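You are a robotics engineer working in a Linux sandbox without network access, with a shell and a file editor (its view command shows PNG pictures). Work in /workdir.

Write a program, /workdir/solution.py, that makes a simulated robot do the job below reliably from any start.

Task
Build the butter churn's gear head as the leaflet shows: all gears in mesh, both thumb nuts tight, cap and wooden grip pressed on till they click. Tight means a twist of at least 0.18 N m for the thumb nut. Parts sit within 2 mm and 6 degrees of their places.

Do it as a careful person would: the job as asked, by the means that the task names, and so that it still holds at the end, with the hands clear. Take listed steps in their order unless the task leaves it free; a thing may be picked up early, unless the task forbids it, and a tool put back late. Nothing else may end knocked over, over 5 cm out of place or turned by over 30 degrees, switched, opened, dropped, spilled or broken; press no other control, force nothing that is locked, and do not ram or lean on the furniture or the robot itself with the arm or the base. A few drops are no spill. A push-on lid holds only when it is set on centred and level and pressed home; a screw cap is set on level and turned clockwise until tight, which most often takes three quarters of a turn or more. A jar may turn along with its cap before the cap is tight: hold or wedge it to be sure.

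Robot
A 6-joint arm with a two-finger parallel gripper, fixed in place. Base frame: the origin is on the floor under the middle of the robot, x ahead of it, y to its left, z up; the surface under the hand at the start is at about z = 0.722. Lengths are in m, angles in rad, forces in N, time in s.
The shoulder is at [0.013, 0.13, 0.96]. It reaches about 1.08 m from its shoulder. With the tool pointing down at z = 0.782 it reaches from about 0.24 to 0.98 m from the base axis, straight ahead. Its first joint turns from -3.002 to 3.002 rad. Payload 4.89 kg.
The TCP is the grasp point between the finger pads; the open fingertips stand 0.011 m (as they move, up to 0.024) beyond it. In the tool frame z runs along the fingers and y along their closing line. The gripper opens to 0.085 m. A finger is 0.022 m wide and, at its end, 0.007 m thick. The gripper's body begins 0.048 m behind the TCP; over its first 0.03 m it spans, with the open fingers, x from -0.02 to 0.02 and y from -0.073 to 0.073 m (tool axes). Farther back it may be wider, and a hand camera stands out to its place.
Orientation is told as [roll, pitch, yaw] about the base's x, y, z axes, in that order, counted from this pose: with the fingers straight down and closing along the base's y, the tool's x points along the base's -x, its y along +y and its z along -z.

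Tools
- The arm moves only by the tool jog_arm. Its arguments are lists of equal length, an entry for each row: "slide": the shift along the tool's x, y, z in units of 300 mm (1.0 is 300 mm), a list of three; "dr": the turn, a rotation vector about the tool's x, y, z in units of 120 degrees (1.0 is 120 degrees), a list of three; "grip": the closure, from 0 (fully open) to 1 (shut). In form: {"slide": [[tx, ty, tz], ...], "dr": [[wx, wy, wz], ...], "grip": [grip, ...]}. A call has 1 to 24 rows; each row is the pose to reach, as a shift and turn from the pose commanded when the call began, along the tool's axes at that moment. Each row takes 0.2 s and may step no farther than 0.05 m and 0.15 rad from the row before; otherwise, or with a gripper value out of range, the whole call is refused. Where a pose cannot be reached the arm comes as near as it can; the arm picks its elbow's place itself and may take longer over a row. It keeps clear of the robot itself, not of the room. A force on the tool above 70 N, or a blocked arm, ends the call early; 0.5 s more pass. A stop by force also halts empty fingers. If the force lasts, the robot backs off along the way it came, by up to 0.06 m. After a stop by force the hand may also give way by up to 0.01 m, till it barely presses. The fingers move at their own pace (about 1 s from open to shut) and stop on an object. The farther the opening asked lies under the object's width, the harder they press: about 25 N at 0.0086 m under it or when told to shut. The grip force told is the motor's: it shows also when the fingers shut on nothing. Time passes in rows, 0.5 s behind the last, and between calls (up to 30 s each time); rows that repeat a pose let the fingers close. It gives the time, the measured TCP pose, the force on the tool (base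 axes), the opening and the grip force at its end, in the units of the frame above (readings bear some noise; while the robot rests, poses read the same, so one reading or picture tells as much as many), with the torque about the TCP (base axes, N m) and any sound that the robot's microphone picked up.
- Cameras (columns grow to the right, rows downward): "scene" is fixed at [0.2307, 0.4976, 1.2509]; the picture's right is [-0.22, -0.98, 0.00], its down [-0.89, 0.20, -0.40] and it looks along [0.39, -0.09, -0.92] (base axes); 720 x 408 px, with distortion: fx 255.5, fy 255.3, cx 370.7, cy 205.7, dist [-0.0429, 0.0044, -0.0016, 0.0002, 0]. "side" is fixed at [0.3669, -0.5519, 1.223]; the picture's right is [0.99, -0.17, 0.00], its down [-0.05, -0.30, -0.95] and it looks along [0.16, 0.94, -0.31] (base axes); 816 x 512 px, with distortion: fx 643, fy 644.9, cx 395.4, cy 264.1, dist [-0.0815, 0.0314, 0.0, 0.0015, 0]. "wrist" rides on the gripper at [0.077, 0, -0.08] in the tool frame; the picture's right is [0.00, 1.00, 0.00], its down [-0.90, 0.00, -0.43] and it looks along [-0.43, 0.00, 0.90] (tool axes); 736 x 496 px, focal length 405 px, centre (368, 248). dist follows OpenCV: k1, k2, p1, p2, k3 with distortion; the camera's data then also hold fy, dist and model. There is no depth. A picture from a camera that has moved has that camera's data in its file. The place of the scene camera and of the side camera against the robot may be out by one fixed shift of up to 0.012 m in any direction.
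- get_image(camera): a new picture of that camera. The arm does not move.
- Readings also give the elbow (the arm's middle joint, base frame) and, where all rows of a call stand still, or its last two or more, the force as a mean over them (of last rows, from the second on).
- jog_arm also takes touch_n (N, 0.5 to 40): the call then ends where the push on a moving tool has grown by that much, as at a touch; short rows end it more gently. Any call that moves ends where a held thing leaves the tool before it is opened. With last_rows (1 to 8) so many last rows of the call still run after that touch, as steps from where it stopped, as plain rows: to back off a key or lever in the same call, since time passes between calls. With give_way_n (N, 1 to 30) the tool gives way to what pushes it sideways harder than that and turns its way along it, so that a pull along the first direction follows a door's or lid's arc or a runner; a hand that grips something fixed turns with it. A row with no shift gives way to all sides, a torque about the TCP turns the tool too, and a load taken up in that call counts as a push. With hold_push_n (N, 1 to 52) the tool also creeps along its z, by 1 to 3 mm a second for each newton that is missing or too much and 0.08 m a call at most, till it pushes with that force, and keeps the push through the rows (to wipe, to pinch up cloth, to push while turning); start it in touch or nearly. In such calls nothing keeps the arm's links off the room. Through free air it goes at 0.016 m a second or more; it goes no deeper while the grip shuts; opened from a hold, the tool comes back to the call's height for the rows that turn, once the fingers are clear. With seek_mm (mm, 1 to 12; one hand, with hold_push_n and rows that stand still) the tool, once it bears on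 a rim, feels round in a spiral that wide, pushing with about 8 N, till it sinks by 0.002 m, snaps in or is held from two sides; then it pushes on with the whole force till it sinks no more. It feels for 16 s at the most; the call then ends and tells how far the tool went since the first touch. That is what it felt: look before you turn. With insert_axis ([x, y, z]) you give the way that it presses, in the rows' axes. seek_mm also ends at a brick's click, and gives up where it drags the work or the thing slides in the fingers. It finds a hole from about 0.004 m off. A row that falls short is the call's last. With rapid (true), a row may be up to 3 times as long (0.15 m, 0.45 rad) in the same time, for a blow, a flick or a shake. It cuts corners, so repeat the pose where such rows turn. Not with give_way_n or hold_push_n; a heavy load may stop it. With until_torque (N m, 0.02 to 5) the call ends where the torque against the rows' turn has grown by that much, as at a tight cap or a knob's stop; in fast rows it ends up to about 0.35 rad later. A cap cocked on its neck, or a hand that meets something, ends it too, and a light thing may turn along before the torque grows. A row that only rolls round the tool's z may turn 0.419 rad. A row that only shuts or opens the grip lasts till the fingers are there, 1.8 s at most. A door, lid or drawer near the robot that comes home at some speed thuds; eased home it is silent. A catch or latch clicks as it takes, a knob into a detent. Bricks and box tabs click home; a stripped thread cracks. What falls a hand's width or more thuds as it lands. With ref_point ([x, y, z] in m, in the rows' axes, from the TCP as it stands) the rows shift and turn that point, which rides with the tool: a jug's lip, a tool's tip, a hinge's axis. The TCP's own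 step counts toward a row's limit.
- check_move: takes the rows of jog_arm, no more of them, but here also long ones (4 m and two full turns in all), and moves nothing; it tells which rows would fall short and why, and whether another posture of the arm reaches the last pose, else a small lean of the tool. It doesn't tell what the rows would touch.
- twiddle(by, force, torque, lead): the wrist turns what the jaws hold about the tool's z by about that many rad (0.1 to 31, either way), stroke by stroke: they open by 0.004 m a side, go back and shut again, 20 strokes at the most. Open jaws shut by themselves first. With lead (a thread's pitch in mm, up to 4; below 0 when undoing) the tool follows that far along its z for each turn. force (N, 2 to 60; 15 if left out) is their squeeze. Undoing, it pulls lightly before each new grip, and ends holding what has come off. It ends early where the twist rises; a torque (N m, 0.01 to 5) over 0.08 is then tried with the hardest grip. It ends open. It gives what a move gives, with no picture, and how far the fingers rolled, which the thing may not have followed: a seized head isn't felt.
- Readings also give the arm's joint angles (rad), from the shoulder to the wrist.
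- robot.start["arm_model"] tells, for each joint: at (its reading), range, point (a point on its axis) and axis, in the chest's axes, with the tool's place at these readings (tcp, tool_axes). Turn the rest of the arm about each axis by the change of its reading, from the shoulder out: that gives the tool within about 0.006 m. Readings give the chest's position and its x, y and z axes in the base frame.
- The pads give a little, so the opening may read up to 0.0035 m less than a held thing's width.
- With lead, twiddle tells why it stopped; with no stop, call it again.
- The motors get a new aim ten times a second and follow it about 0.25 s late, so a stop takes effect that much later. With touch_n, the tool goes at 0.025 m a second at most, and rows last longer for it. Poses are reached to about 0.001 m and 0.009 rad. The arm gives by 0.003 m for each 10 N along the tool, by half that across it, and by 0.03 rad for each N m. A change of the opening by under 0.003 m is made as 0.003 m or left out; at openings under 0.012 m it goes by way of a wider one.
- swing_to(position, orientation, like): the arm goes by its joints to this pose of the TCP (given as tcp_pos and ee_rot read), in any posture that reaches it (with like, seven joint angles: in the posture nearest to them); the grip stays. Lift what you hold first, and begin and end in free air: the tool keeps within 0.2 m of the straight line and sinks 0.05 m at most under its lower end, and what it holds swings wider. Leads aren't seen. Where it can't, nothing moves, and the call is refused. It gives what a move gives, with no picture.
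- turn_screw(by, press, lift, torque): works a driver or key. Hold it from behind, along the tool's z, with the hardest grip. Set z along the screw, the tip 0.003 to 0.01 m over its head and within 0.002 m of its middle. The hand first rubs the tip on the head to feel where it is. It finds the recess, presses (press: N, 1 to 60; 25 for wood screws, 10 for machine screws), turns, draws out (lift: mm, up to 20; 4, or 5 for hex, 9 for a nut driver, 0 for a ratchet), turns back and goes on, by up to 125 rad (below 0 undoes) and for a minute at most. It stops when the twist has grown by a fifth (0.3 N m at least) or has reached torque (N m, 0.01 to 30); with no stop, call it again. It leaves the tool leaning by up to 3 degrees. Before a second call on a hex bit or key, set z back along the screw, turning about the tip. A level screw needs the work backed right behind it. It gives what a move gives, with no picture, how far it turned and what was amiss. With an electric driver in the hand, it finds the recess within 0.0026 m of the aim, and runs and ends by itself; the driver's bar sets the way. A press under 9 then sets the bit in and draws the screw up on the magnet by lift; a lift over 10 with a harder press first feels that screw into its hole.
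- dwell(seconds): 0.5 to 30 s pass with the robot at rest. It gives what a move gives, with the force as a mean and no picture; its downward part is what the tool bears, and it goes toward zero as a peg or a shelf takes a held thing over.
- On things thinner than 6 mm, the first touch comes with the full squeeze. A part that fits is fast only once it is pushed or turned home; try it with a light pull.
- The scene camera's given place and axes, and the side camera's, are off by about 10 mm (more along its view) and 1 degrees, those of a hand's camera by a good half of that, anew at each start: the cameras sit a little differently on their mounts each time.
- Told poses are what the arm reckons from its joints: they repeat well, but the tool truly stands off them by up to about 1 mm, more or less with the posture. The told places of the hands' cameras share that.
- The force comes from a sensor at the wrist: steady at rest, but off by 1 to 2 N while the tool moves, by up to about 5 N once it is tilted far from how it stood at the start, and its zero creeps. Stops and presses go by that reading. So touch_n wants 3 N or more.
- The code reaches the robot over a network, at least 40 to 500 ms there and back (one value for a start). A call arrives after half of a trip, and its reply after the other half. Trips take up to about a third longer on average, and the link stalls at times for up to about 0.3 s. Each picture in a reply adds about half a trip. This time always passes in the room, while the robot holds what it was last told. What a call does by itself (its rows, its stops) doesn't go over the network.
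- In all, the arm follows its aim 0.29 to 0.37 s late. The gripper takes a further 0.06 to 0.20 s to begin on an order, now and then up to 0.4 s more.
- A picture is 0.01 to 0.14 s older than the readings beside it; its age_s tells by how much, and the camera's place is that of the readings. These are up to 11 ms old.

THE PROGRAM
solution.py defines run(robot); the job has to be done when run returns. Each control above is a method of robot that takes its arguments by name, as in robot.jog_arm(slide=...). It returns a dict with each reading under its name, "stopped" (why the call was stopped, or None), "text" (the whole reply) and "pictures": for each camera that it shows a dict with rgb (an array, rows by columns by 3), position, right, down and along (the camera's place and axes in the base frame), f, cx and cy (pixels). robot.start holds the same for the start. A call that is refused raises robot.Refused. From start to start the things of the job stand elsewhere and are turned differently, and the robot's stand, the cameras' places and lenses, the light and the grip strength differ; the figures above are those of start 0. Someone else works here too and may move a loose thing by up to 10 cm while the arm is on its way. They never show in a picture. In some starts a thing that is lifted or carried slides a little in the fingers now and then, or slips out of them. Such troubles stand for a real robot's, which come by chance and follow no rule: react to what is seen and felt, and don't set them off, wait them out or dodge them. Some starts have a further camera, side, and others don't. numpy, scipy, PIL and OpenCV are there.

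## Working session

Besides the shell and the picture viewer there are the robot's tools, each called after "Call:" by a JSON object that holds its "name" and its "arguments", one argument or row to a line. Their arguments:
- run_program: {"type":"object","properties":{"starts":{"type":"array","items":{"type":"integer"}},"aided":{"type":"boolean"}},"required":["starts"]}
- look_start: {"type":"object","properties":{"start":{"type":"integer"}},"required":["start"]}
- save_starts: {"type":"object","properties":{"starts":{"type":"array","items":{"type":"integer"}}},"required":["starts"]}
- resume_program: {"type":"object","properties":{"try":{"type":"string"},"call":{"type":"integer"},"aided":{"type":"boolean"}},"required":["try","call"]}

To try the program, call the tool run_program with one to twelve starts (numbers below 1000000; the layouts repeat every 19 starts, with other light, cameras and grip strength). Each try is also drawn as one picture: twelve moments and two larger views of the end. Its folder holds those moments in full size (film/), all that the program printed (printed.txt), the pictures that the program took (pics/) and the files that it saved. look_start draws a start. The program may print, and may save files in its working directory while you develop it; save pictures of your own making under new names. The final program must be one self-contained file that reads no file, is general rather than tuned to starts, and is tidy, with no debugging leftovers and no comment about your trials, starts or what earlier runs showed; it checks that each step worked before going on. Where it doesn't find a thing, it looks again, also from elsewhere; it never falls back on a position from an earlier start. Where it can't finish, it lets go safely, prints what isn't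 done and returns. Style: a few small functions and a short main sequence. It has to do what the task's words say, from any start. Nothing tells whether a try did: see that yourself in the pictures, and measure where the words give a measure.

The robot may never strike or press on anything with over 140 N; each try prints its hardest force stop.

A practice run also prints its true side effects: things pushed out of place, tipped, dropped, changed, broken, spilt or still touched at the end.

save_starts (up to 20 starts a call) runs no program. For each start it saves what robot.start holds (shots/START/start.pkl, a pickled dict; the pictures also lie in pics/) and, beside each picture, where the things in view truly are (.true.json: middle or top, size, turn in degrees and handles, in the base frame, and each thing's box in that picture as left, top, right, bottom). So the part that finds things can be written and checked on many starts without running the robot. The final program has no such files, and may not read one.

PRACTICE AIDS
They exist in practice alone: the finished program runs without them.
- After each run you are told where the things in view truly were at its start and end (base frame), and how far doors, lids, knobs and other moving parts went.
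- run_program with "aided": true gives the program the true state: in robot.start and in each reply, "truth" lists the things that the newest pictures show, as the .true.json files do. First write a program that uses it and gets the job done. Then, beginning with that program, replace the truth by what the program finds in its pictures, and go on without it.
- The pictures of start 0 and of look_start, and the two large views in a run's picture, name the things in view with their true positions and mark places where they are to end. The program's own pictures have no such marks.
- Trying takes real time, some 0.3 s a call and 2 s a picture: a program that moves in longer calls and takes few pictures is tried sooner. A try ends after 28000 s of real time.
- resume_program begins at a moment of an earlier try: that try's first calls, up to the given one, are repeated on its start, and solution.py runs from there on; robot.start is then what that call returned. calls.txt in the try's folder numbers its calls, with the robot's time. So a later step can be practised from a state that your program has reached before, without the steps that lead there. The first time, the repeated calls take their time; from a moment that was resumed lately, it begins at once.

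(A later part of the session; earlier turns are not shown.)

Call:
{"name": "run_program", "arguments": {
  "starts": [57,58,59,60,61,62,66,67,68,69,70,75],
  "aided": true
}}

```text
start 57: the program ran to its end; ended at 1400 s after 540 calls; force stops 0; side effects: none; picture: runs/022_start57/film.png
truly, at the start (base frame, m): gear case middle [0.602, 0.403, 0.778], turned -149.0 degrees; wide bush middle [0.522, 0.665, 0.737], turned -14.0 degrees; pinion middle [0.916, 0.188, 0.739], turned 101.0 degrees; collar middle [0.843, 0.176, 0.738], turned 72.0 degrees; pinion middle [0.51, 0.518, 0.739], turned 61.0 degrees; collar middle [0.846, 0.301, 0.738], turned -123.0 degrees; double gear middle [0.657, 0.653, 0.746], turned -110.0 degrees; drive gear middle [0.286, 0.735, 0.76], turned 111.0 degrees; pillar middle [0.765, 0.341, 0.747], turned 164.0 degrees; pillar middle [0.781, 0.594, 0.747], turned -135.0 degrees; bridge middle [0.865, 0.385, 0.746], turned -45.0 degrees; crank middle [0.358, 0.84, 0.749], turned 95.0 degrees; thumb nut middle [0.706, 0.32, 0.738], turned 148.0 degrees; thumb nut middle [0.743, 0.545, 0.738], turned -119.0 degrees; axle cap middle [0.451, 0.503, 0.735], turned -63.0 degrees; wooden grip middle [0.556, 0.78, 0.744], turned 85.0 degrees
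truly, at the end (base frame, m): gear case middle [0.601, 0.404, 0.778], turned -150.0 degrees; wide bush middle [0.647, 0.431, 0.757], turned -31.0 degrees; pinion middle [0.54, 0.368, 0.756], turned 135.0 degrees; collar middle [0.54, 0.368, 0.772], turned 102.0 degrees; pinion middle [0.566, 0.384, 0.757], turned 66.0 degrees; collar middle [0.567, 0.384, 0.773], turned -92.0 degrees; double gear middle [0.604, 0.405, 0.765], turned -116.0 degrees; drive gear middle [0.647, 0.43, 0.791], turned 121.0 degrees; pillar middle [0.692, 0.457, 0.768], turned 173.0 degrees; pillar middle [0.51, 0.351, 0.763], turned -137.0 degrees; bridge middle [0.601, 0.404, 0.784], turned -150.0 degrees; crank middle [0.612, 0.409, 0.821], turned -149.0 degrees; thumb nut middle [0.692, 0.456, 0.797], turned 150.0 degrees; thumb nut middle [0.51, 0.351, 0.792], turned -127.0 degrees; axle cap middle [0.646, 0.43, 0.829], turned -82.0 degrees; wooden grip middle [0.573, 0.385, 0.836], turned 9.0 degrees

start 58: the program ran to its end; ended at 1513 s after 590 calls; force stops 0; side effects: none; picture: runs/022_start58/film.png
truly, at the start (base frame, m): gear case middle [0.564, 0.353, 0.779], turned -144.0 degrees; wide bush middle [0.666, 0.263, 0.737], turned 137.0 degrees; pinion middle [0.931, 0.048, 0.739], turned 44.0 degrees; collar middle [0.735, 0.093, 0.738], turned -96.0 degrees; pinion middle [0.788, 0.054, 0.739], turned 15.0 degrees; collar middle [0.631, 0.176, 0.729], turned 171.0 degrees; double gear middle [0.356, 0.6, 0.746], turned 46.0 degrees; drive gear middle [0.511, 0.69, 0.76], turned -36.0 degrees; pillar middle [0.942, 0.3, 0.747], turned -45.0 degrees; pillar middle [0.65, 0.217, 0.747], turned -123.0 degrees; bridge middle [0.901, 0.208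, 0.746], turned -45.0 degrees; crank middle [0.598, 0.557, 0.749], turned -127.0 degrees; thumb nut middle [0.589, 0.224, 0.732], turned 61.0 degrees; thumb nut middle [0.999, 0.098, 0.738], turned -40.0 degrees; axle cap middle [0.356, 0.702, 0.739], turned 177.0 degrees; wooden grip middle [0.49, 0.58, 0.744], turned -31.0 degrees
truly, at the end (base frame, m): gear case middle [0.555, 0.345, 0.779], turned -142.0 degrees; wide bush middle [0.597, 0.378, 0.757], turned 160.0 degrees; pinion middle [0.5, 0.302, 0.757], turned 84.0 degrees; collar middle [0.5, 0.301, 0.773], turned -58.0 degrees; pinion middle [0.524, 0.32, 0.758], turned 61.0 degrees; collar middle [0.524, 0.32, 0.773], turned 164.0 degrees; double gear middle [0.558, 0.347, 0.766], turned 37.0 degrees; drive gear middle [0.597, 0.378, 0.791], turned -51.0 degrees; pillar middle [0.473, 0.28, 0.764], turned -24.0 degrees; pillar middle [0.638, 0.41, 0.768], turned -102.0 degrees; bridge middle [0.555, 0.346, 0.785], turned -142.0 degrees; crank middle [0.565, 0.352, 0.821], turned -141.0 degrees; thumb nut middle [0.637, 0.41, 0.797], turned 43.0 degrees; thumb nut middle [0.473, 0.28, 0.793], turned -22.0 degrees; axle cap middle [0.596, 0.377, 0.829], turned 156.0 degrees; wooden grip middle [0.53, 0.323, 0.837], turned 51.0 degrees
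Trying again: the case is not where it was.

start 59: the program ran to its end; ended at 1613 s after 555 calls; force stops 0; side effects: none; picture: runs/022_start59/film.png
truly, at the start (base frame, m): gear case middle [0.589, 0.422, 0.781], turned 142.0 degrees; wide bush middle [0.378, 0.639, 0.737], turned 165.0 degrees; pinion middle [0.567, 0.176, 0.735], turned 156.0 degrees; collar middle [0.77, 0.16, 0.738], turned -132.0 degrees; pinion middle [0.78, 0.02, 0.739], turned 98.0 degrees; collar middle [0.853, 0.09, 0.738], turned -93.0 degrees; double gear middle [0.34, 0.49, 0.746], turned -63.0 degrees; drive gear middle [0.37, 0.746, 0.76], turned -133.0 degrees; pillar middle [0.59, 0.287, 0.747], turned 168.0 degrees; pillar middle [0.685, 0.198, 0.747], turned -163.0 degrees; bridge middle [0.81, 0.235, 0.746], turned -45.0 degrees; crank middle [0.244, 0.586, 0.749], turned 42.0 degrees; thumb nut middle [0.827, 0.314, 0.738], turned 129.0 degrees; thumb nut middle [0.873, 0.284, 0.738], turned 39.0 degrees; axle cap middle [0.708, 0.444, 0.739], turned -81.0 degrees; wooden grip middle [0.359, 0.386, 0.741], turned -92.0 degrees
truly, at the end (base frame, m): gear case middle [0.589, 0.421, 0.781], turned 142.0 degrees; wide bush middle [0.631, 0.388, 0.758], turned 73.0 degrees; pinion middle [0.557, 0.446, 0.76], turned 120.0 degrees; collar middle [0.557, 0.447, 0.776], turned -95.0 degrees; pinion middle [0.533, 0.466, 0.76], turned 52.0 degrees; collar middle [0.534, 0.465, 0.776], turned -132.0 degrees; double gear middle [0.59, 0.42, 0.767], turned -149.0 degrees; drive gear middle [0.63, 0.388, 0.792], turned 139.0 degrees; pillar middle [0.671, 0.357, 0.768], turned 106.0 degrees; pillar middle [0.507, 0.487, 0.768], turned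 158.0 degrees; bridge middle [0.589, 0.421, 0.787], turned 141.0 degrees; crank middle [0.6, 0.415, 0.823], turned 139.0 degrees; thumb nut middle [0.671, 0.356, 0.797], turned 56.0 degrees; thumb nut middle [0.506, 0.487, 0.797], turned -27.0 degrees; axle cap middle [0.63, 0.388, 0.83], turned -135.0 degrees; wooden grip middle [0.566, 0.444, 0.839], turned -140.0 degrees

start 60: the program ran to its end; ended at 712 s after 318 calls; force stops 0; side effects: none; picture: runs/022_start60/film.png
truly, at the start (base frame, m): gear case middle [0.632, 0.42, 0.781], turned -45.0 degrees; wide bush middle [0.536, 0.395, 0.737], turned 53.0 degrees; pinion middle [0.647, 0.165, 0.736], turned 88.0 degrees; collar middle [0.58, 0.227, 0.729], turned 57.0 degrees; pinion middle [0.772, 0.047, 0.738], turned -149.0 degrees; collar middle [0.714, 0.095, 0.729], turned 51.0 degrees; double gear middle [0.292, 0.588, 0.746], turned 34.0 degrees; drive gear middle [0.445, 0.453, 0.76], turned 32.0 degrees; pillar middle [0.803, 0.218, 0.747], turned -71.0 degrees; pillar middle [0.802, 0.115, 0.747], turned -92.0 degrees; bridge middle [0.865, 0.243, 0.746], turned -45.0 degrees; crank middle [0.225, 0.632, 0.749], turned -134.0 degrees; thumb nut middle [0.902, 0.277, 0.738], turned -126.0 degrees; thumb nut middle [0.858, 0.333, 0.738], turned 1.0 degrees; axle cap middle [0.409, 0.674, 0.739], turned 180.0 degrees; wooden grip middle [0.333, 0.482, 0.74], turned -167.0 degrees
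truly, at the end (base frame, m): gear case middle [0.632, 0.42, 0.781], turned -45.0 degrees; wide bush middle [0.595, 0.457, 0.758], turned -21.0 degrees; pinion middle [0.66, 0.391, 0.76], turned 48.0 degrees; collar middle [0.58, 0.227, 0.729], turned 57.0 degrees; pinion middle [0.682, 0.37, 0.76], turned -176.0 degrees; collar middle [0.714, 0.095, 0.729], turned 51.0 degrees; double gear middle [0.63, 0.422, 0.767], turned -75.0 degrees; drive gear middle [0.528, 0.391, 0.771], turned -7.0 degrees; pillar middle [0.803, 0.218, 0.747], turned -71.0 degrees; pillar middle [0.802, 0.115, 0.747], turned -92.0 degrees; bridge middle [0.865, 0.243, 0.746], turned -45.0 degrees; crank middle [0.225, 0.632, 0.749], turned -134.0 degrees; thumb nut middle [0.902, 0.277, 0.738], turned -126.0 degrees; thumb nut middle [0.858, 0.333, 0.738], turned 1.0 degrees; axle cap middle [0.409, 0.674, 0.739], turned 180.0 degrees; wooden grip middle [0.333, 0.482, 0.74], turned -167.0 degrees
Trying again: the case is not where it was.
Trying again: the case is not where it was.
Trying again: the case is not where it was.
Trying again: the case is not where it was.
Trying again: the case is not where it was.
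Trying again: the case is not where it was.
Trying again: the case is not where it was.
Trying again: the arm stopped on its way (stopped in row 11: the held thing left the tool; the commanded pose is now the measured one).
Not done: the drive gear is not in its place.

start 61: the program ran to its end; ended at 713 s after 337 calls; force stops 0; side effects: gh drive is still touched; picture: runs/022_start61/film.png
truly, at the start (base frame, m): gear case middle [0.64, 0.48, 0.781], turned -52.0 degrees; wide bush middle [0.507, 0.662, 0.737], turned -124.0 degrees; pinion middle [0.711, 0.177, 0.739], turned 132.0 degrees; collar middle [0.947, 0.129, 0.738], turned 84.0 degrees; pinion middle [0.9, 0.35, 0.739], turned 22.0 degrees; collar middle [0.964, 0.323, 0.738], turned 47.0 degrees; double gear middle [0.341, 0.57, 0.746], turned -68.0 degrees; drive gear middle [0.307, 0.7, 0.76], turned 180.0 degrees; pillar middle [0.748, 0.317, 0.747], turned -61.0 degrees; pillar middle [0.989, 0.241, 0.747], turned -67.0 degrees; bridge middle [0.892, 0.27, 0.746], turned -46.0 degrees; crank middle [0.467, 0.781, 0.749], turned -166.0 degrees; thumb nut middle [0.564, 0.395, 0.738], turned 148.0 degrees; thumb nut middle [0.872, 0.126, 0.738], turned 82.0 degrees; axle cap middle [0.44, 0.575, 0.739], turned 109.0 degrees; wooden grip middle [0.614, 0.69, 0.744], turned 6.0 degrees
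truly, at the end (base frame, m): gear case middle [0.64, 0.48, 0.781], turned -52.0 degrees; wide bush middle [0.608, 0.522, 0.758], turned 108.0 degrees; pinion middle [0.684, 0.424, 0.76], turned 86.0 degrees; collar middle [0.947, 0.129, 0.738], turned 84.0 degrees; pinion middle [0.665, 0.448, 0.76], turned -25.0 degrees; collar middle [0.964, 0.323, 0.738], turned 47.0 degrees; double gear middle [0.639, 0.482, 0.767], turned -159.0 degrees; drive gear middle [0.606, 0.521, 0.981], turned 38.0 degrees; pillar middle [0.748, 0.317, 0.747], turned -61.0 degrees; pillar middle [0.989, 0.241, 0.747], turned -67.0 degrees; bridge middle [0.892, 0.27, 0.746], turned -46.0 degrees; crank middle [0.467, 0.781, 0.749], turned -166.0 degrees; thumb nut middle [0.564, 0.395, 0.738], turned 148.0 degrees; thumb nut middle [0.872, 0.126, 0.738], turned 82.0 degrees; axle cap middle [0.44, 0.575, 0.739], turned 109.0 degrees; wooden grip middle [0.613, 0.696, 0.744], turned 86.0 degrees
Trying again: the case is not where it was.
Trying again: the case is not where it was.
Trying again: the case is not where it was.
Trying again: the case is not where it was.
Trying again: the case is not where it was.
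Trying again: the case is not where it was.
Trying again: the case is not where it was.
Not done: the drive gear is not in its place.

start 62: the program ran to its end; ended at 1752 s after 641 calls; force stops 0; side effects: none; picture: runs/022_start62/film.png
truly, at the start (base frame, m): gear case middle [0.564, 0.398, 0.781], turned -134.0 degrees; wide bush middle [0.585, 0.579, 0.737], turned -96.0 degrees; pinion middle [0.554, 0.259, 0.739], turned -148.0 degrees; collar middle [0.786, 0.335, 0.738], turned -67.0 degrees; pinion middle [0.858, 0.061, 0.739], turned 40.0 degrees; collar middle [0.578, 0.152, 0.73], turned -46.0 degrees; double gear middle [0.367, 0.466, 0.746], turned 63.0 degrees; drive gear middle [0.185, 0.652, 0.76], turned 46.0 degrees; pillar middle [0.885, 0.25, 0.747], turned 133.0 degrees; pillar middle [0.733, 0.023, 0.747], turned -88.0 degrees; bridge middle [0.795, 0.243, 0.746], turned -45.0 degrees; crank middle [0.282, 0.746, 0.749], turned 136.0 degrees; thumb nut middle [0.643, 0.233, 0.738], turned -17.0 degrees; thumb nut middle [0.635, 0.105, 0.73], turned 30.0 degrees; axle cap middle [0.352, 0.562, 0.739], turned -60.0 degrees; wooden grip middle [0.214, 0.566, 0.744], turned -152.0 degrees
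truly, at the end (base frame, m): gear case middle [0.559, 0.4, 0.781], turned -136.0 degrees; wide bush middle [0.597, 0.436, 0.758], turned -95.0 degrees; pinion middle [0.53, 0.371, 0.76], turned -60.0 degrees; collar middle [0.53, 0.371, 0.776], turned 32.0 degrees; pinion middle [0.508, 0.351, 0.76], turned 36.0 degrees; collar middle [0.508, 0.351, 0.776], turned -88.0 degrees; double gear middle [0.561, 0.402, 0.767], turned 30.0 degrees; drive gear middle [0.597, 0.437, 0.792], turned 47.0 degrees; pillar middle [0.635, 0.473, 0.768], turned 157.0 degrees; pillar middle [0.483, 0.327, 0.768], turned -28.0 degrees; bridge middle [0.559, 0.399, 0.787], turned -136.0 degrees; crank middle [0.57, 0.407, 0.823], turned -133.0 degrees; thumb nut middle [0.635, 0.473, 0.797], turned -7.0 degrees; thumb nut middle [0.484, 0.327, 0.797], turned 20.0 degrees; axle cap middle [0.352, 0.561, 0.739], turned -60.0 degrees; wooden grip middle [0.213, 0.565, 0.744], turned -152.0 degrees
Trying again: the arm stopped on its way (stopped in row 6: the held thing left the tool; the commanded pose is now the measured one).
Trying again: the case is not where it was.
Not done: the crank is not in its place.

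start 66: the program ran to its end; ended at 738 s after 318 calls; force stops 0; side effects: none; picture: runs/022_start66/film.png
truly, at the start (base frame, m): gear case middle [0.606, 0.438, 0.781], turned -45.0 degrees; wide bush middle [0.579, 0.658, 0.737], turned -166.0 degrees; pinion middle [0.715, 0.479, 0.739], turned -102.0 degrees; collar middle [0.799, 0.439, 0.738], turned -118.0 degrees; pinion middle [0.867, 0.339, 0.739], turned -53.0 degrees; collar middle [0.89, 0.288, 0.738], turned 37.0 degrees; double gear middle [0.45, 0.352, 0.744], turned 3.0 degrees; drive gear middle [0.239, 0.559, 0.757], turned 163.0 degrees; pillar middle [0.778, 0.129, 0.747], turned 58.0 degrees; pillar middle [0.641, 0.548, 0.747], turned 141.0 degrees; bridge middle [0.838, 0.26, 0.746], turned -45.0 degrees; crank middle [0.364, 0.758, 0.749], turned -172.0 degrees; thumb nut middle [0.712, 0.132, 0.738], turned 68.0 degrees; thumb nut middle [0.595, 0.296, 0.738], turned 43.0 degrees; axle cap middle [0.551, 0.382, 0.739], turned -167.0 degrees; wooden grip middle [0.415, 0.42, 0.744], turned -131.0 degrees
truly, at the end (base frame, m): gear case middle [0.606, 0.438, 0.781], turned -45.0 degrees; wide bush middle [0.569, 0.476, 0.758], turned 100.0 degrees; pinion middle [0.634, 0.409, 0.76], turned 173.0 degrees; collar middle [0.799, 0.439, 0.738], turned -118.0 degrees; pinion middle [0.655, 0.388, 0.76], turned -96.0 degrees; collar middle [0.89, 0.288, 0.738], turned 37.0 degrees; double gear middle [0.604, 0.44, 0.767], turned -73.0 degrees; drive gear middle [0.24, 0.559, 0.757], turned 136.0 degrees; pillar middle [0.778, 0.129, 0.747], turned 58.0 degrees; pillar middle [0.641, 0.548, 0.747], turned 141.0 degrees; bridge middle [0.838, 0.26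, 0.746], turned -45.0 degrees; crank middle [0.364, 0.758, 0.749], turned -172.0 degrees; thumb nut middle [0.712, 0.132, 0.738], turned 68.0 degrees; thumb nut middle [0.595, 0.296, 0.738], turned 43.0 degrees; axle cap middle [0.551, 0.382, 0.739], turned -167.0 degrees; wooden grip middle [0.415, 0.42, 0.744], turned -131.0 degrees
Trying again: the fingers missed the drive gear.
Trying again: the case is not where it was.
Trying again: the case is not where it was.
Trying again: the case is not where it was.
Trying again: the case is not where it was.
Trying again: the fingers missed the drive gear.
Trying again: the case is not where it was.
Not done: the drive gear is not in its place.

start 67: the program ran to its end; ended at 763 s after 334 calls; force stops 0; side effects: gh drive is still touched; picture: runs/022_start67/film.png
truly, at the start (base frame, m): gear case middle [0.566, 0.556, 0.781], turned -21.0 degrees; wide bush middle [0.169, 0.695, 0.737], turned 3.0 degrees; pinion middle [0.777, 0.252, 0.739], turned 37.0 degrees; collar middle [0.595, 0.27, 0.738], turned 163.0 degrees; pinion middle [0.481, 0.334, 0.737], turned 86.0 degrees; collar middle [0.576, 0.312, 0.738], turned -114.0 degrees; double gear middle [0.405, 0.753, 0.746], turned -101.0 degrees; drive gear middle [0.405, 0.482, 0.76], turned 123.0 degrees; pillar middle [0.822, 0.158, 0.747], turned -116.0 degrees; pillar middle [0.54, 0.243, 0.731], turned -46.0 degrees; bridge middle [0.759, 0.349, 0.746], turned -45.0 degrees; crank middle [0.105, 0.735, 0.749], turned 46.0 degrees; thumb nut middle [0.797, 0.394, 0.738], turned -99.0 degrees; thumb nut middle [0.645, 0.298, 0.738], turned -153.0 degrees; axle cap middle [0.525, 0.372, 0.739], turned 3.0 degrees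; wooden grip middle [0.319, 0.838, 0.744], turned 129.0 degrees
truly, at the end (base frame, m): gear case middle [0.566, 0.556, 0.781], turned -21.0 degrees; wide bush middle [0.516, 0.575, 0.758], turned -93.0 degrees; pinion middle [0.632, 0.53, 0.76], turned 13.0 degrees; collar middle [0.595, 0.27, 0.738], turned 163.0 degrees; pinion middle [0.604, 0.542, 0.76], turned 50.0 degrees; collar middle [0.576, 0.312, 0.738], turned -114.0 degrees; double gear middle [0.564, 0.557, 0.767], turned 180.0 degrees; drive gear middle [0.516, 0.576, 0.98], turned 69.0 degrees; pillar middle [0.822, 0.158, 0.747], turned -116.0 degrees; pillar middle [0.54, 0.243, 0.731], turned -46.0 degrees; bridge middle [0.759, 0.349, 0.746], turned -45.0 degrees; crank middle [0.105, 0.735, 0.749], turned 46.0 degrees; thumb nut middle [0.797, 0.394, 0.738], turned -99.0 degrees; thumb nut middle [0.645, 0.298, 0.738], turned -153.0 degrees; axle cap middle [0.525, 0.372, 0.739], turned 3.0 degrees; wooden grip middle [0.314, 0.834, 0.744], turned -152.0 degrees
Trying again: the case is not where it was.
Trying again: the case is not where it was.
Trying again: the case is not where it was.
Trying again: the case is not where it was.
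Trying again: the case is not where it was.
Trying again: the case is not where it was.
Trying again: the case is not where it was.
Not done: the drive gear is not in its place.

start 68: the program ran to its end; ended at 1721 s after 669 calls; force stops 0; side effects: none; picture: runs/022_start68/film.png
truly, at the start (base frame, m): gear case middle [0.453, 0.392, 0.779], turned -131.0 degrees; wide bush middle [0.692, 0.374, 0.737], turned -96.0 degrees; pinion middle [0.684, 0.442, 0.739], turned 155.0 degrees; collar middle [0.702, 0.015, 0.73], turned 144.0 degrees; pinion middle [0.577, 0.17, 0.739], turned 154.0 degrees; collar middle [0.695, 0.199, 0.738], turned -153.0 degrees; double gear middle [0.588, 0.517, 0.746], turned -128.0 degrees; drive gear middle [0.302, 0.507, 0.76], turned 68.0 degrees; pillar middle [0.563, 0.271, 0.747], turned 145.0 degrees; pillar middle [0.717, 0.148, 0.747], turned -9.0 degrees; bridge middle [0.81, 0.215, 0.746], turned -45.0 degrees; crank middle [0.335, 0.697, 0.749], turned -136.0 degrees; thumb nut middle [0.772, 0.35, 0.738], turned -12.0 degrees; thumb nut middle [0.773, -0.003, 0.738], turned -141.0 degrees; axle cap middle [0.183, 0.633, 0.739], turned 125.0 degrees; wooden grip middle [0.601, 0.369, 0.744], turned 115.0 degrees
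truly, at the end (base frame, m): gear case middle [0.452, 0.392, 0.779], turned -131.0 degrees; wide bush middle [0.486, 0.432, 0.757], turned -56.0 degrees; pinion middle [0.426, 0.361, 0.758], turned 146.0 degrees; collar middle [0.405, 0.338, 0.773], turned 157.0 degrees; pinion middle [0.405, 0.339, 0.758], turned -129.0 degrees; collar middle [0.425, 0.362, 0.774], turned -104.0 degrees; double gear middle [0.454, 0.394, 0.766], turned -93.0 degrees; drive gear middle [0.486, 0.432, 0.791], turned 48.0 degrees; pillar middle [0.52, 0.471, 0.768], turned -178.0 degrees; pillar middle [0.383, 0.312, 0.764], turned 53.0 degrees; bridge middle [0.452, 0.392, 0.785], turned -131.0 degrees; crank middle [0.459, 0.401, 0.822], turned -132.0 degrees; thumb nut middle [0.52, 0.471, 0.797], turned 3.0 degrees; thumb nut middle [0.383, 0.312, 0.793], turned -114.0 degrees; axle cap middle [0.486, 0.431, 0.829], turned 114.0 degrees; wooden grip middle [0.429, 0.368, 0.837], turned 60.0 degrees
Trying again: the fingers missed the wide bush.
Trying again: the arm stopped on its way (stopped in row 6: the held thing left the tool; the commanded pose is now the measured one).
Trying again: the arm stopped on its way (stopped in row 9: the held thing left the tool; the commanded pose is now the measured one).

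start 69: the program ran to its end; ended at 674 s after 322 calls; force stops 0; side effects: none; picture: runs/022_start69/film.png
truly, at the start (base frame, m): gear case middle [0.609, 0.445, 0.779], turned 55.0 degrees; wide bush middle [0.78, 0.51, 0.737], turned -33.0 degrees; pinion middle [0.847, 0.296, 0.739], turned -30.0 degrees; collar middle [0.661, 0.305, 0.738], turned 133.0 degrees; pinion middle [0.953, 0.059, 0.739], turned 153.0 degrees; collar middle [1.001, 0.318, 0.738], turned 19.0 degrees; double gear middle [0.578, 0.757, 0.746], turned -143.0 degrees; drive gear middle [0.435, 0.677, 0.76], turned 22.0 degrees; pillar middle [0.702, 0.337, 0.747], turned 148.0 degrees; pillar middle [0.878, 0.044, 0.731], turned 133.0 degrees; bridge middle [0.946, 0.294, 0.746], turned -46.0 degrees; crank middle [0.467, 0.814, 0.749], turned 148.0 degrees; thumb nut middle [0.937, 0.207, 0.738], turned -172.0 degrees; thumb nut middle [1.04, 0.161, 0.738], turned -52.0 degrees; axle cap middle [0.729, 0.605, 0.739], turned -53.0 degrees; wooden grip middle [0.689, 0.656, 0.744], turned 125.0 degrees
truly, at the end (base frame, m): gear case middle [0.609, 0.445, 0.779], turned 55.0 degrees; wide bush middle [0.579, 0.403, 0.755], turned -12.0 degrees; pinion middle [0.632, 0.478, 0.759], turned 50.0 degrees; collar middle [0.661, 0.305, 0.738], turned 133.0 degrees; pinion middle [0.65, 0.503, 0.76], turned -139.0 degrees; collar middle [1.001, 0.318, 0.738], turned 19.0 degrees; double gear middle [0.608, 0.443, 0.766], turned -32.0 degrees; drive gear middle [0.517, 0.511, 0.76], turned 41.0 degrees; pillar middle [0.702, 0.337, 0.747], turned 148.0 degrees; pillar middle [0.878, 0.044, 0.731], turned 133.0 degrees; bridge middle [0.946, 0.294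, 0.746], turned -46.0 degrees; crank middle [0.467, 0.814, 0.749], turned 148.0 degrees; thumb nut middle [0.937, 0.207, 0.738], turned -172.0 degrees; thumb nut middle [1.04, 0.161, 0.738], turned -52.0 degrees; axle cap middle [0.729, 0.605, 0.739], turned -53.0 degrees; wooden grip middle [0.684, 0.653, 0.744], turned -155.0 degrees
Trying again: the case is not where it was.
Trying again: the case is not where it was.
Trying again: the case is not where it was.
Trying again: the arm stopped on its way (stopped in row 13: the held thing left the tool; the commanded pose is now the measured one).
Trying again: the case is not where it was.
Trying again: the arm stopped on its way (stopped in row 10: the held thing left the tool; the commanded pose is now the measured one).
Trying again: the case is not where it was.
Not done: the drive gear is not in its place.

start 70: the program ran to its end; ended at 1248 s after 510 calls; force stops 0; side effects: none; picture: runs/022_start70/film.png
truly, at the start (base frame, m): gear case middle [0.609, 0.393, 0.781], turned -135.0 degrees; wide bush middle [0.312, 0.527, 0.737], turned 85.0 degrees; pinion middle [0.811, 0.399, 0.739], turned 159.0 degrees; collar middle [0.809, 0.183, 0.738], turned 112.0 degrees; pinion middle [0.784, 0.136, 0.739], turned -20.0 degrees; collar middle [0.644, 0.179, 0.738], turned -113.0 degrees; double gear middle [0.476, 0.566, 0.746], turned 33.0 degrees; drive gear middle [0.187, 0.737, 0.76], turned 102.0 degrees; pillar middle [0.476, 0.478, 0.747], turned 22.0 degrees; pillar middle [0.504, 0.422, 0.747], turned -106.0 degrees; bridge middle [0.791, 0.31, 0.746], turned -44.0 degrees; crank middle [0.355, 0.724, 0.749], turned 73.0 degrees; thumb nut middle [0.865, 0.343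, 0.738], turned 158.0 degrees; thumb nut middle [0.716, 0.091, 0.732], turned -132.0 degrees; axle cap middle [0.255, 0.649, 0.739], turned -84.0 degrees; wooden grip middle [0.415, 0.485, 0.744], turned 138.0 degrees
truly, at the end (base frame, m): gear case middle [0.607, 0.392, 0.781], turned -135.0 degrees; wide bush middle [0.644, 0.43, 0.758], turned 80.0 degrees; pinion middle [0.578, 0.363, 0.76], turned -157.0 degrees; collar middle [0.808, 0.182, 0.738], turned 112.0 degrees; pinion middle [0.557, 0.342, 0.76], turned 28.0 degrees; collar middle [0.643, 0.178, 0.738], turned -113.0 degrees; double gear middle [0.609, 0.393, 0.767], turned 30.0 degrees; drive gear middle [0.645, 0.429, 0.802], turned 45.0 degrees; pillar middle [0.476, 0.477, 0.747], turned 22.0 degrees; pillar middle [0.503, 0.421, 0.747], turned -106.0 degrees; bridge middle [0.79, 0.309, 0.746], turned -44.0 degrees; crank middle [0.354, 0.723, 0.749], turned 73.0 degrees; thumb nut middle [0.864, 0.342, 0.738], turned 158.0 degrees; thumb nut middle [0.713, 0.09, 0.732], turned -125.0 degrees; axle cap middle [0.254, 0.648, 0.739], turned -84.0 degrees; wooden grip middle [0.41, 0.48, 0.744], turned -142.0 degrees
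Not done: the drive gear is not in its place.

start 75: the program ran to its end; ended at 767 s after 334 calls; force stops 0; side effects: none; picture: runs/022_start75/film.png
truly, at the start (base frame, m): gear case middle [0.61, 0.435, 0.781], turned -44.0 degrees; wide bush middle [0.442, 0.468, 0.737], turned 31.0 degrees; pinion middle [0.641, 0.522, 0.739], turned 43.0 degrees; collar middle [0.906, 0.105, 0.738], turned -60.0 degrees; pinion middle [0.727, 0.466, 0.739], turned -128.0 degrees; collar middle [0.564, 0.266, 0.738], turned -168.0 degrees; double gear middle [0.47, 0.356, 0.746], turned -20.0 degrees; drive gear middle [0.248, 0.6, 0.76], turned -179.0 degrees; pillar middle [0.586, 0.563, 0.747], turned 165.0 degrees; pillar middle [0.808, 0.03, 0.747], turned -125.0 degrees; bridge middle [0.847, 0.264, 0.746], turned -44.0 degrees; crank middle [0.422, 0.717, 0.749], turned 163.0 degrees; thumb nut middle [0.869, 0.084, 0.738], turned -27.0 degrees; thumb nut middle [0.637, 0.169, 0.735], turned 129.0 degrees; axle cap middle [0.535, 0.389, 0.739], turned -46.0 degrees; wooden grip middle [0.548, 0.648, 0.744], turned -8.0 degrees
truly, at the end (base frame, m): gear case middle [0.61, 0.435, 0.781], turned -44.0 degrees; wide bush middle [0.572, 0.471, 0.758], turned -57.0 degrees; pinion middle [0.639, 0.407, 0.76], turned -6.0 degrees; collar middle [0.906, 0.105, 0.738], turned -60.0 degrees; pinion middle [0.661, 0.386, 0.76], turned 172.0 degrees; collar middle [0.564, 0.266, 0.738], turned -168.0 degrees; double gear middle [0.608, 0.437, 0.767], turned -91.0 degrees; drive gear middle [0.245, 0.602, 0.76], turned -177.0 degrees; pillar middle [0.586, 0.563, 0.747], turned 165.0 degrees; pillar middle [0.808, 0.03, 0.747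], turned -125.0 degrees; bridge middle [0.847, 0.264, 0.746], turned -44.0 degrees; crank middle [0.422, 0.717, 0.749], turned 163.0 degrees; thumb nut middle [0.869, 0.084, 0.738], turned -27.0 degrees; thumb nut middle [0.637, 0.169, 0.735], turned 129.0 degrees; axle cap middle [0.535, 0.389, 0.739], turned -46.0 degrees; wooden grip middle [0.549, 0.654, 0.744], turned 73.0 degrees
Trying again: the case is not where it was.
Trying again: the case is not where it was.
Trying again: the case is not where it was.
Trying again: the case is not where it was.
Trying again: the case is not where it was.
Trying again: the case is not where it was.
Trying again: the case is not where it was.
Not done: the drive gear is not in its place.
```

```bash
cd /workdir; ls; ls runs | tail -15; wc -l src/*.py
```

```text
build
dev
ev
lib_all.py
pics
py
runs
shots
solution.py
src
src_021
start0
tools_list.py
020_start8
021_start7
021_start8
022_start57
022_start58
022_start59
022_start60
022_start61
022_start62
022_start66
022_start67
022_start68
022_start69
022_start70
022_start75
   99 src/a_geometry.py
  247 src/b_shapes.py
  192 src/c_vision.py
  104 src/d_arm.py
  249 src/e_bench.py
  161 src/f_parts.py
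   77 src/g_grasp.py
  332 src/h_work.py
 1461 total
```

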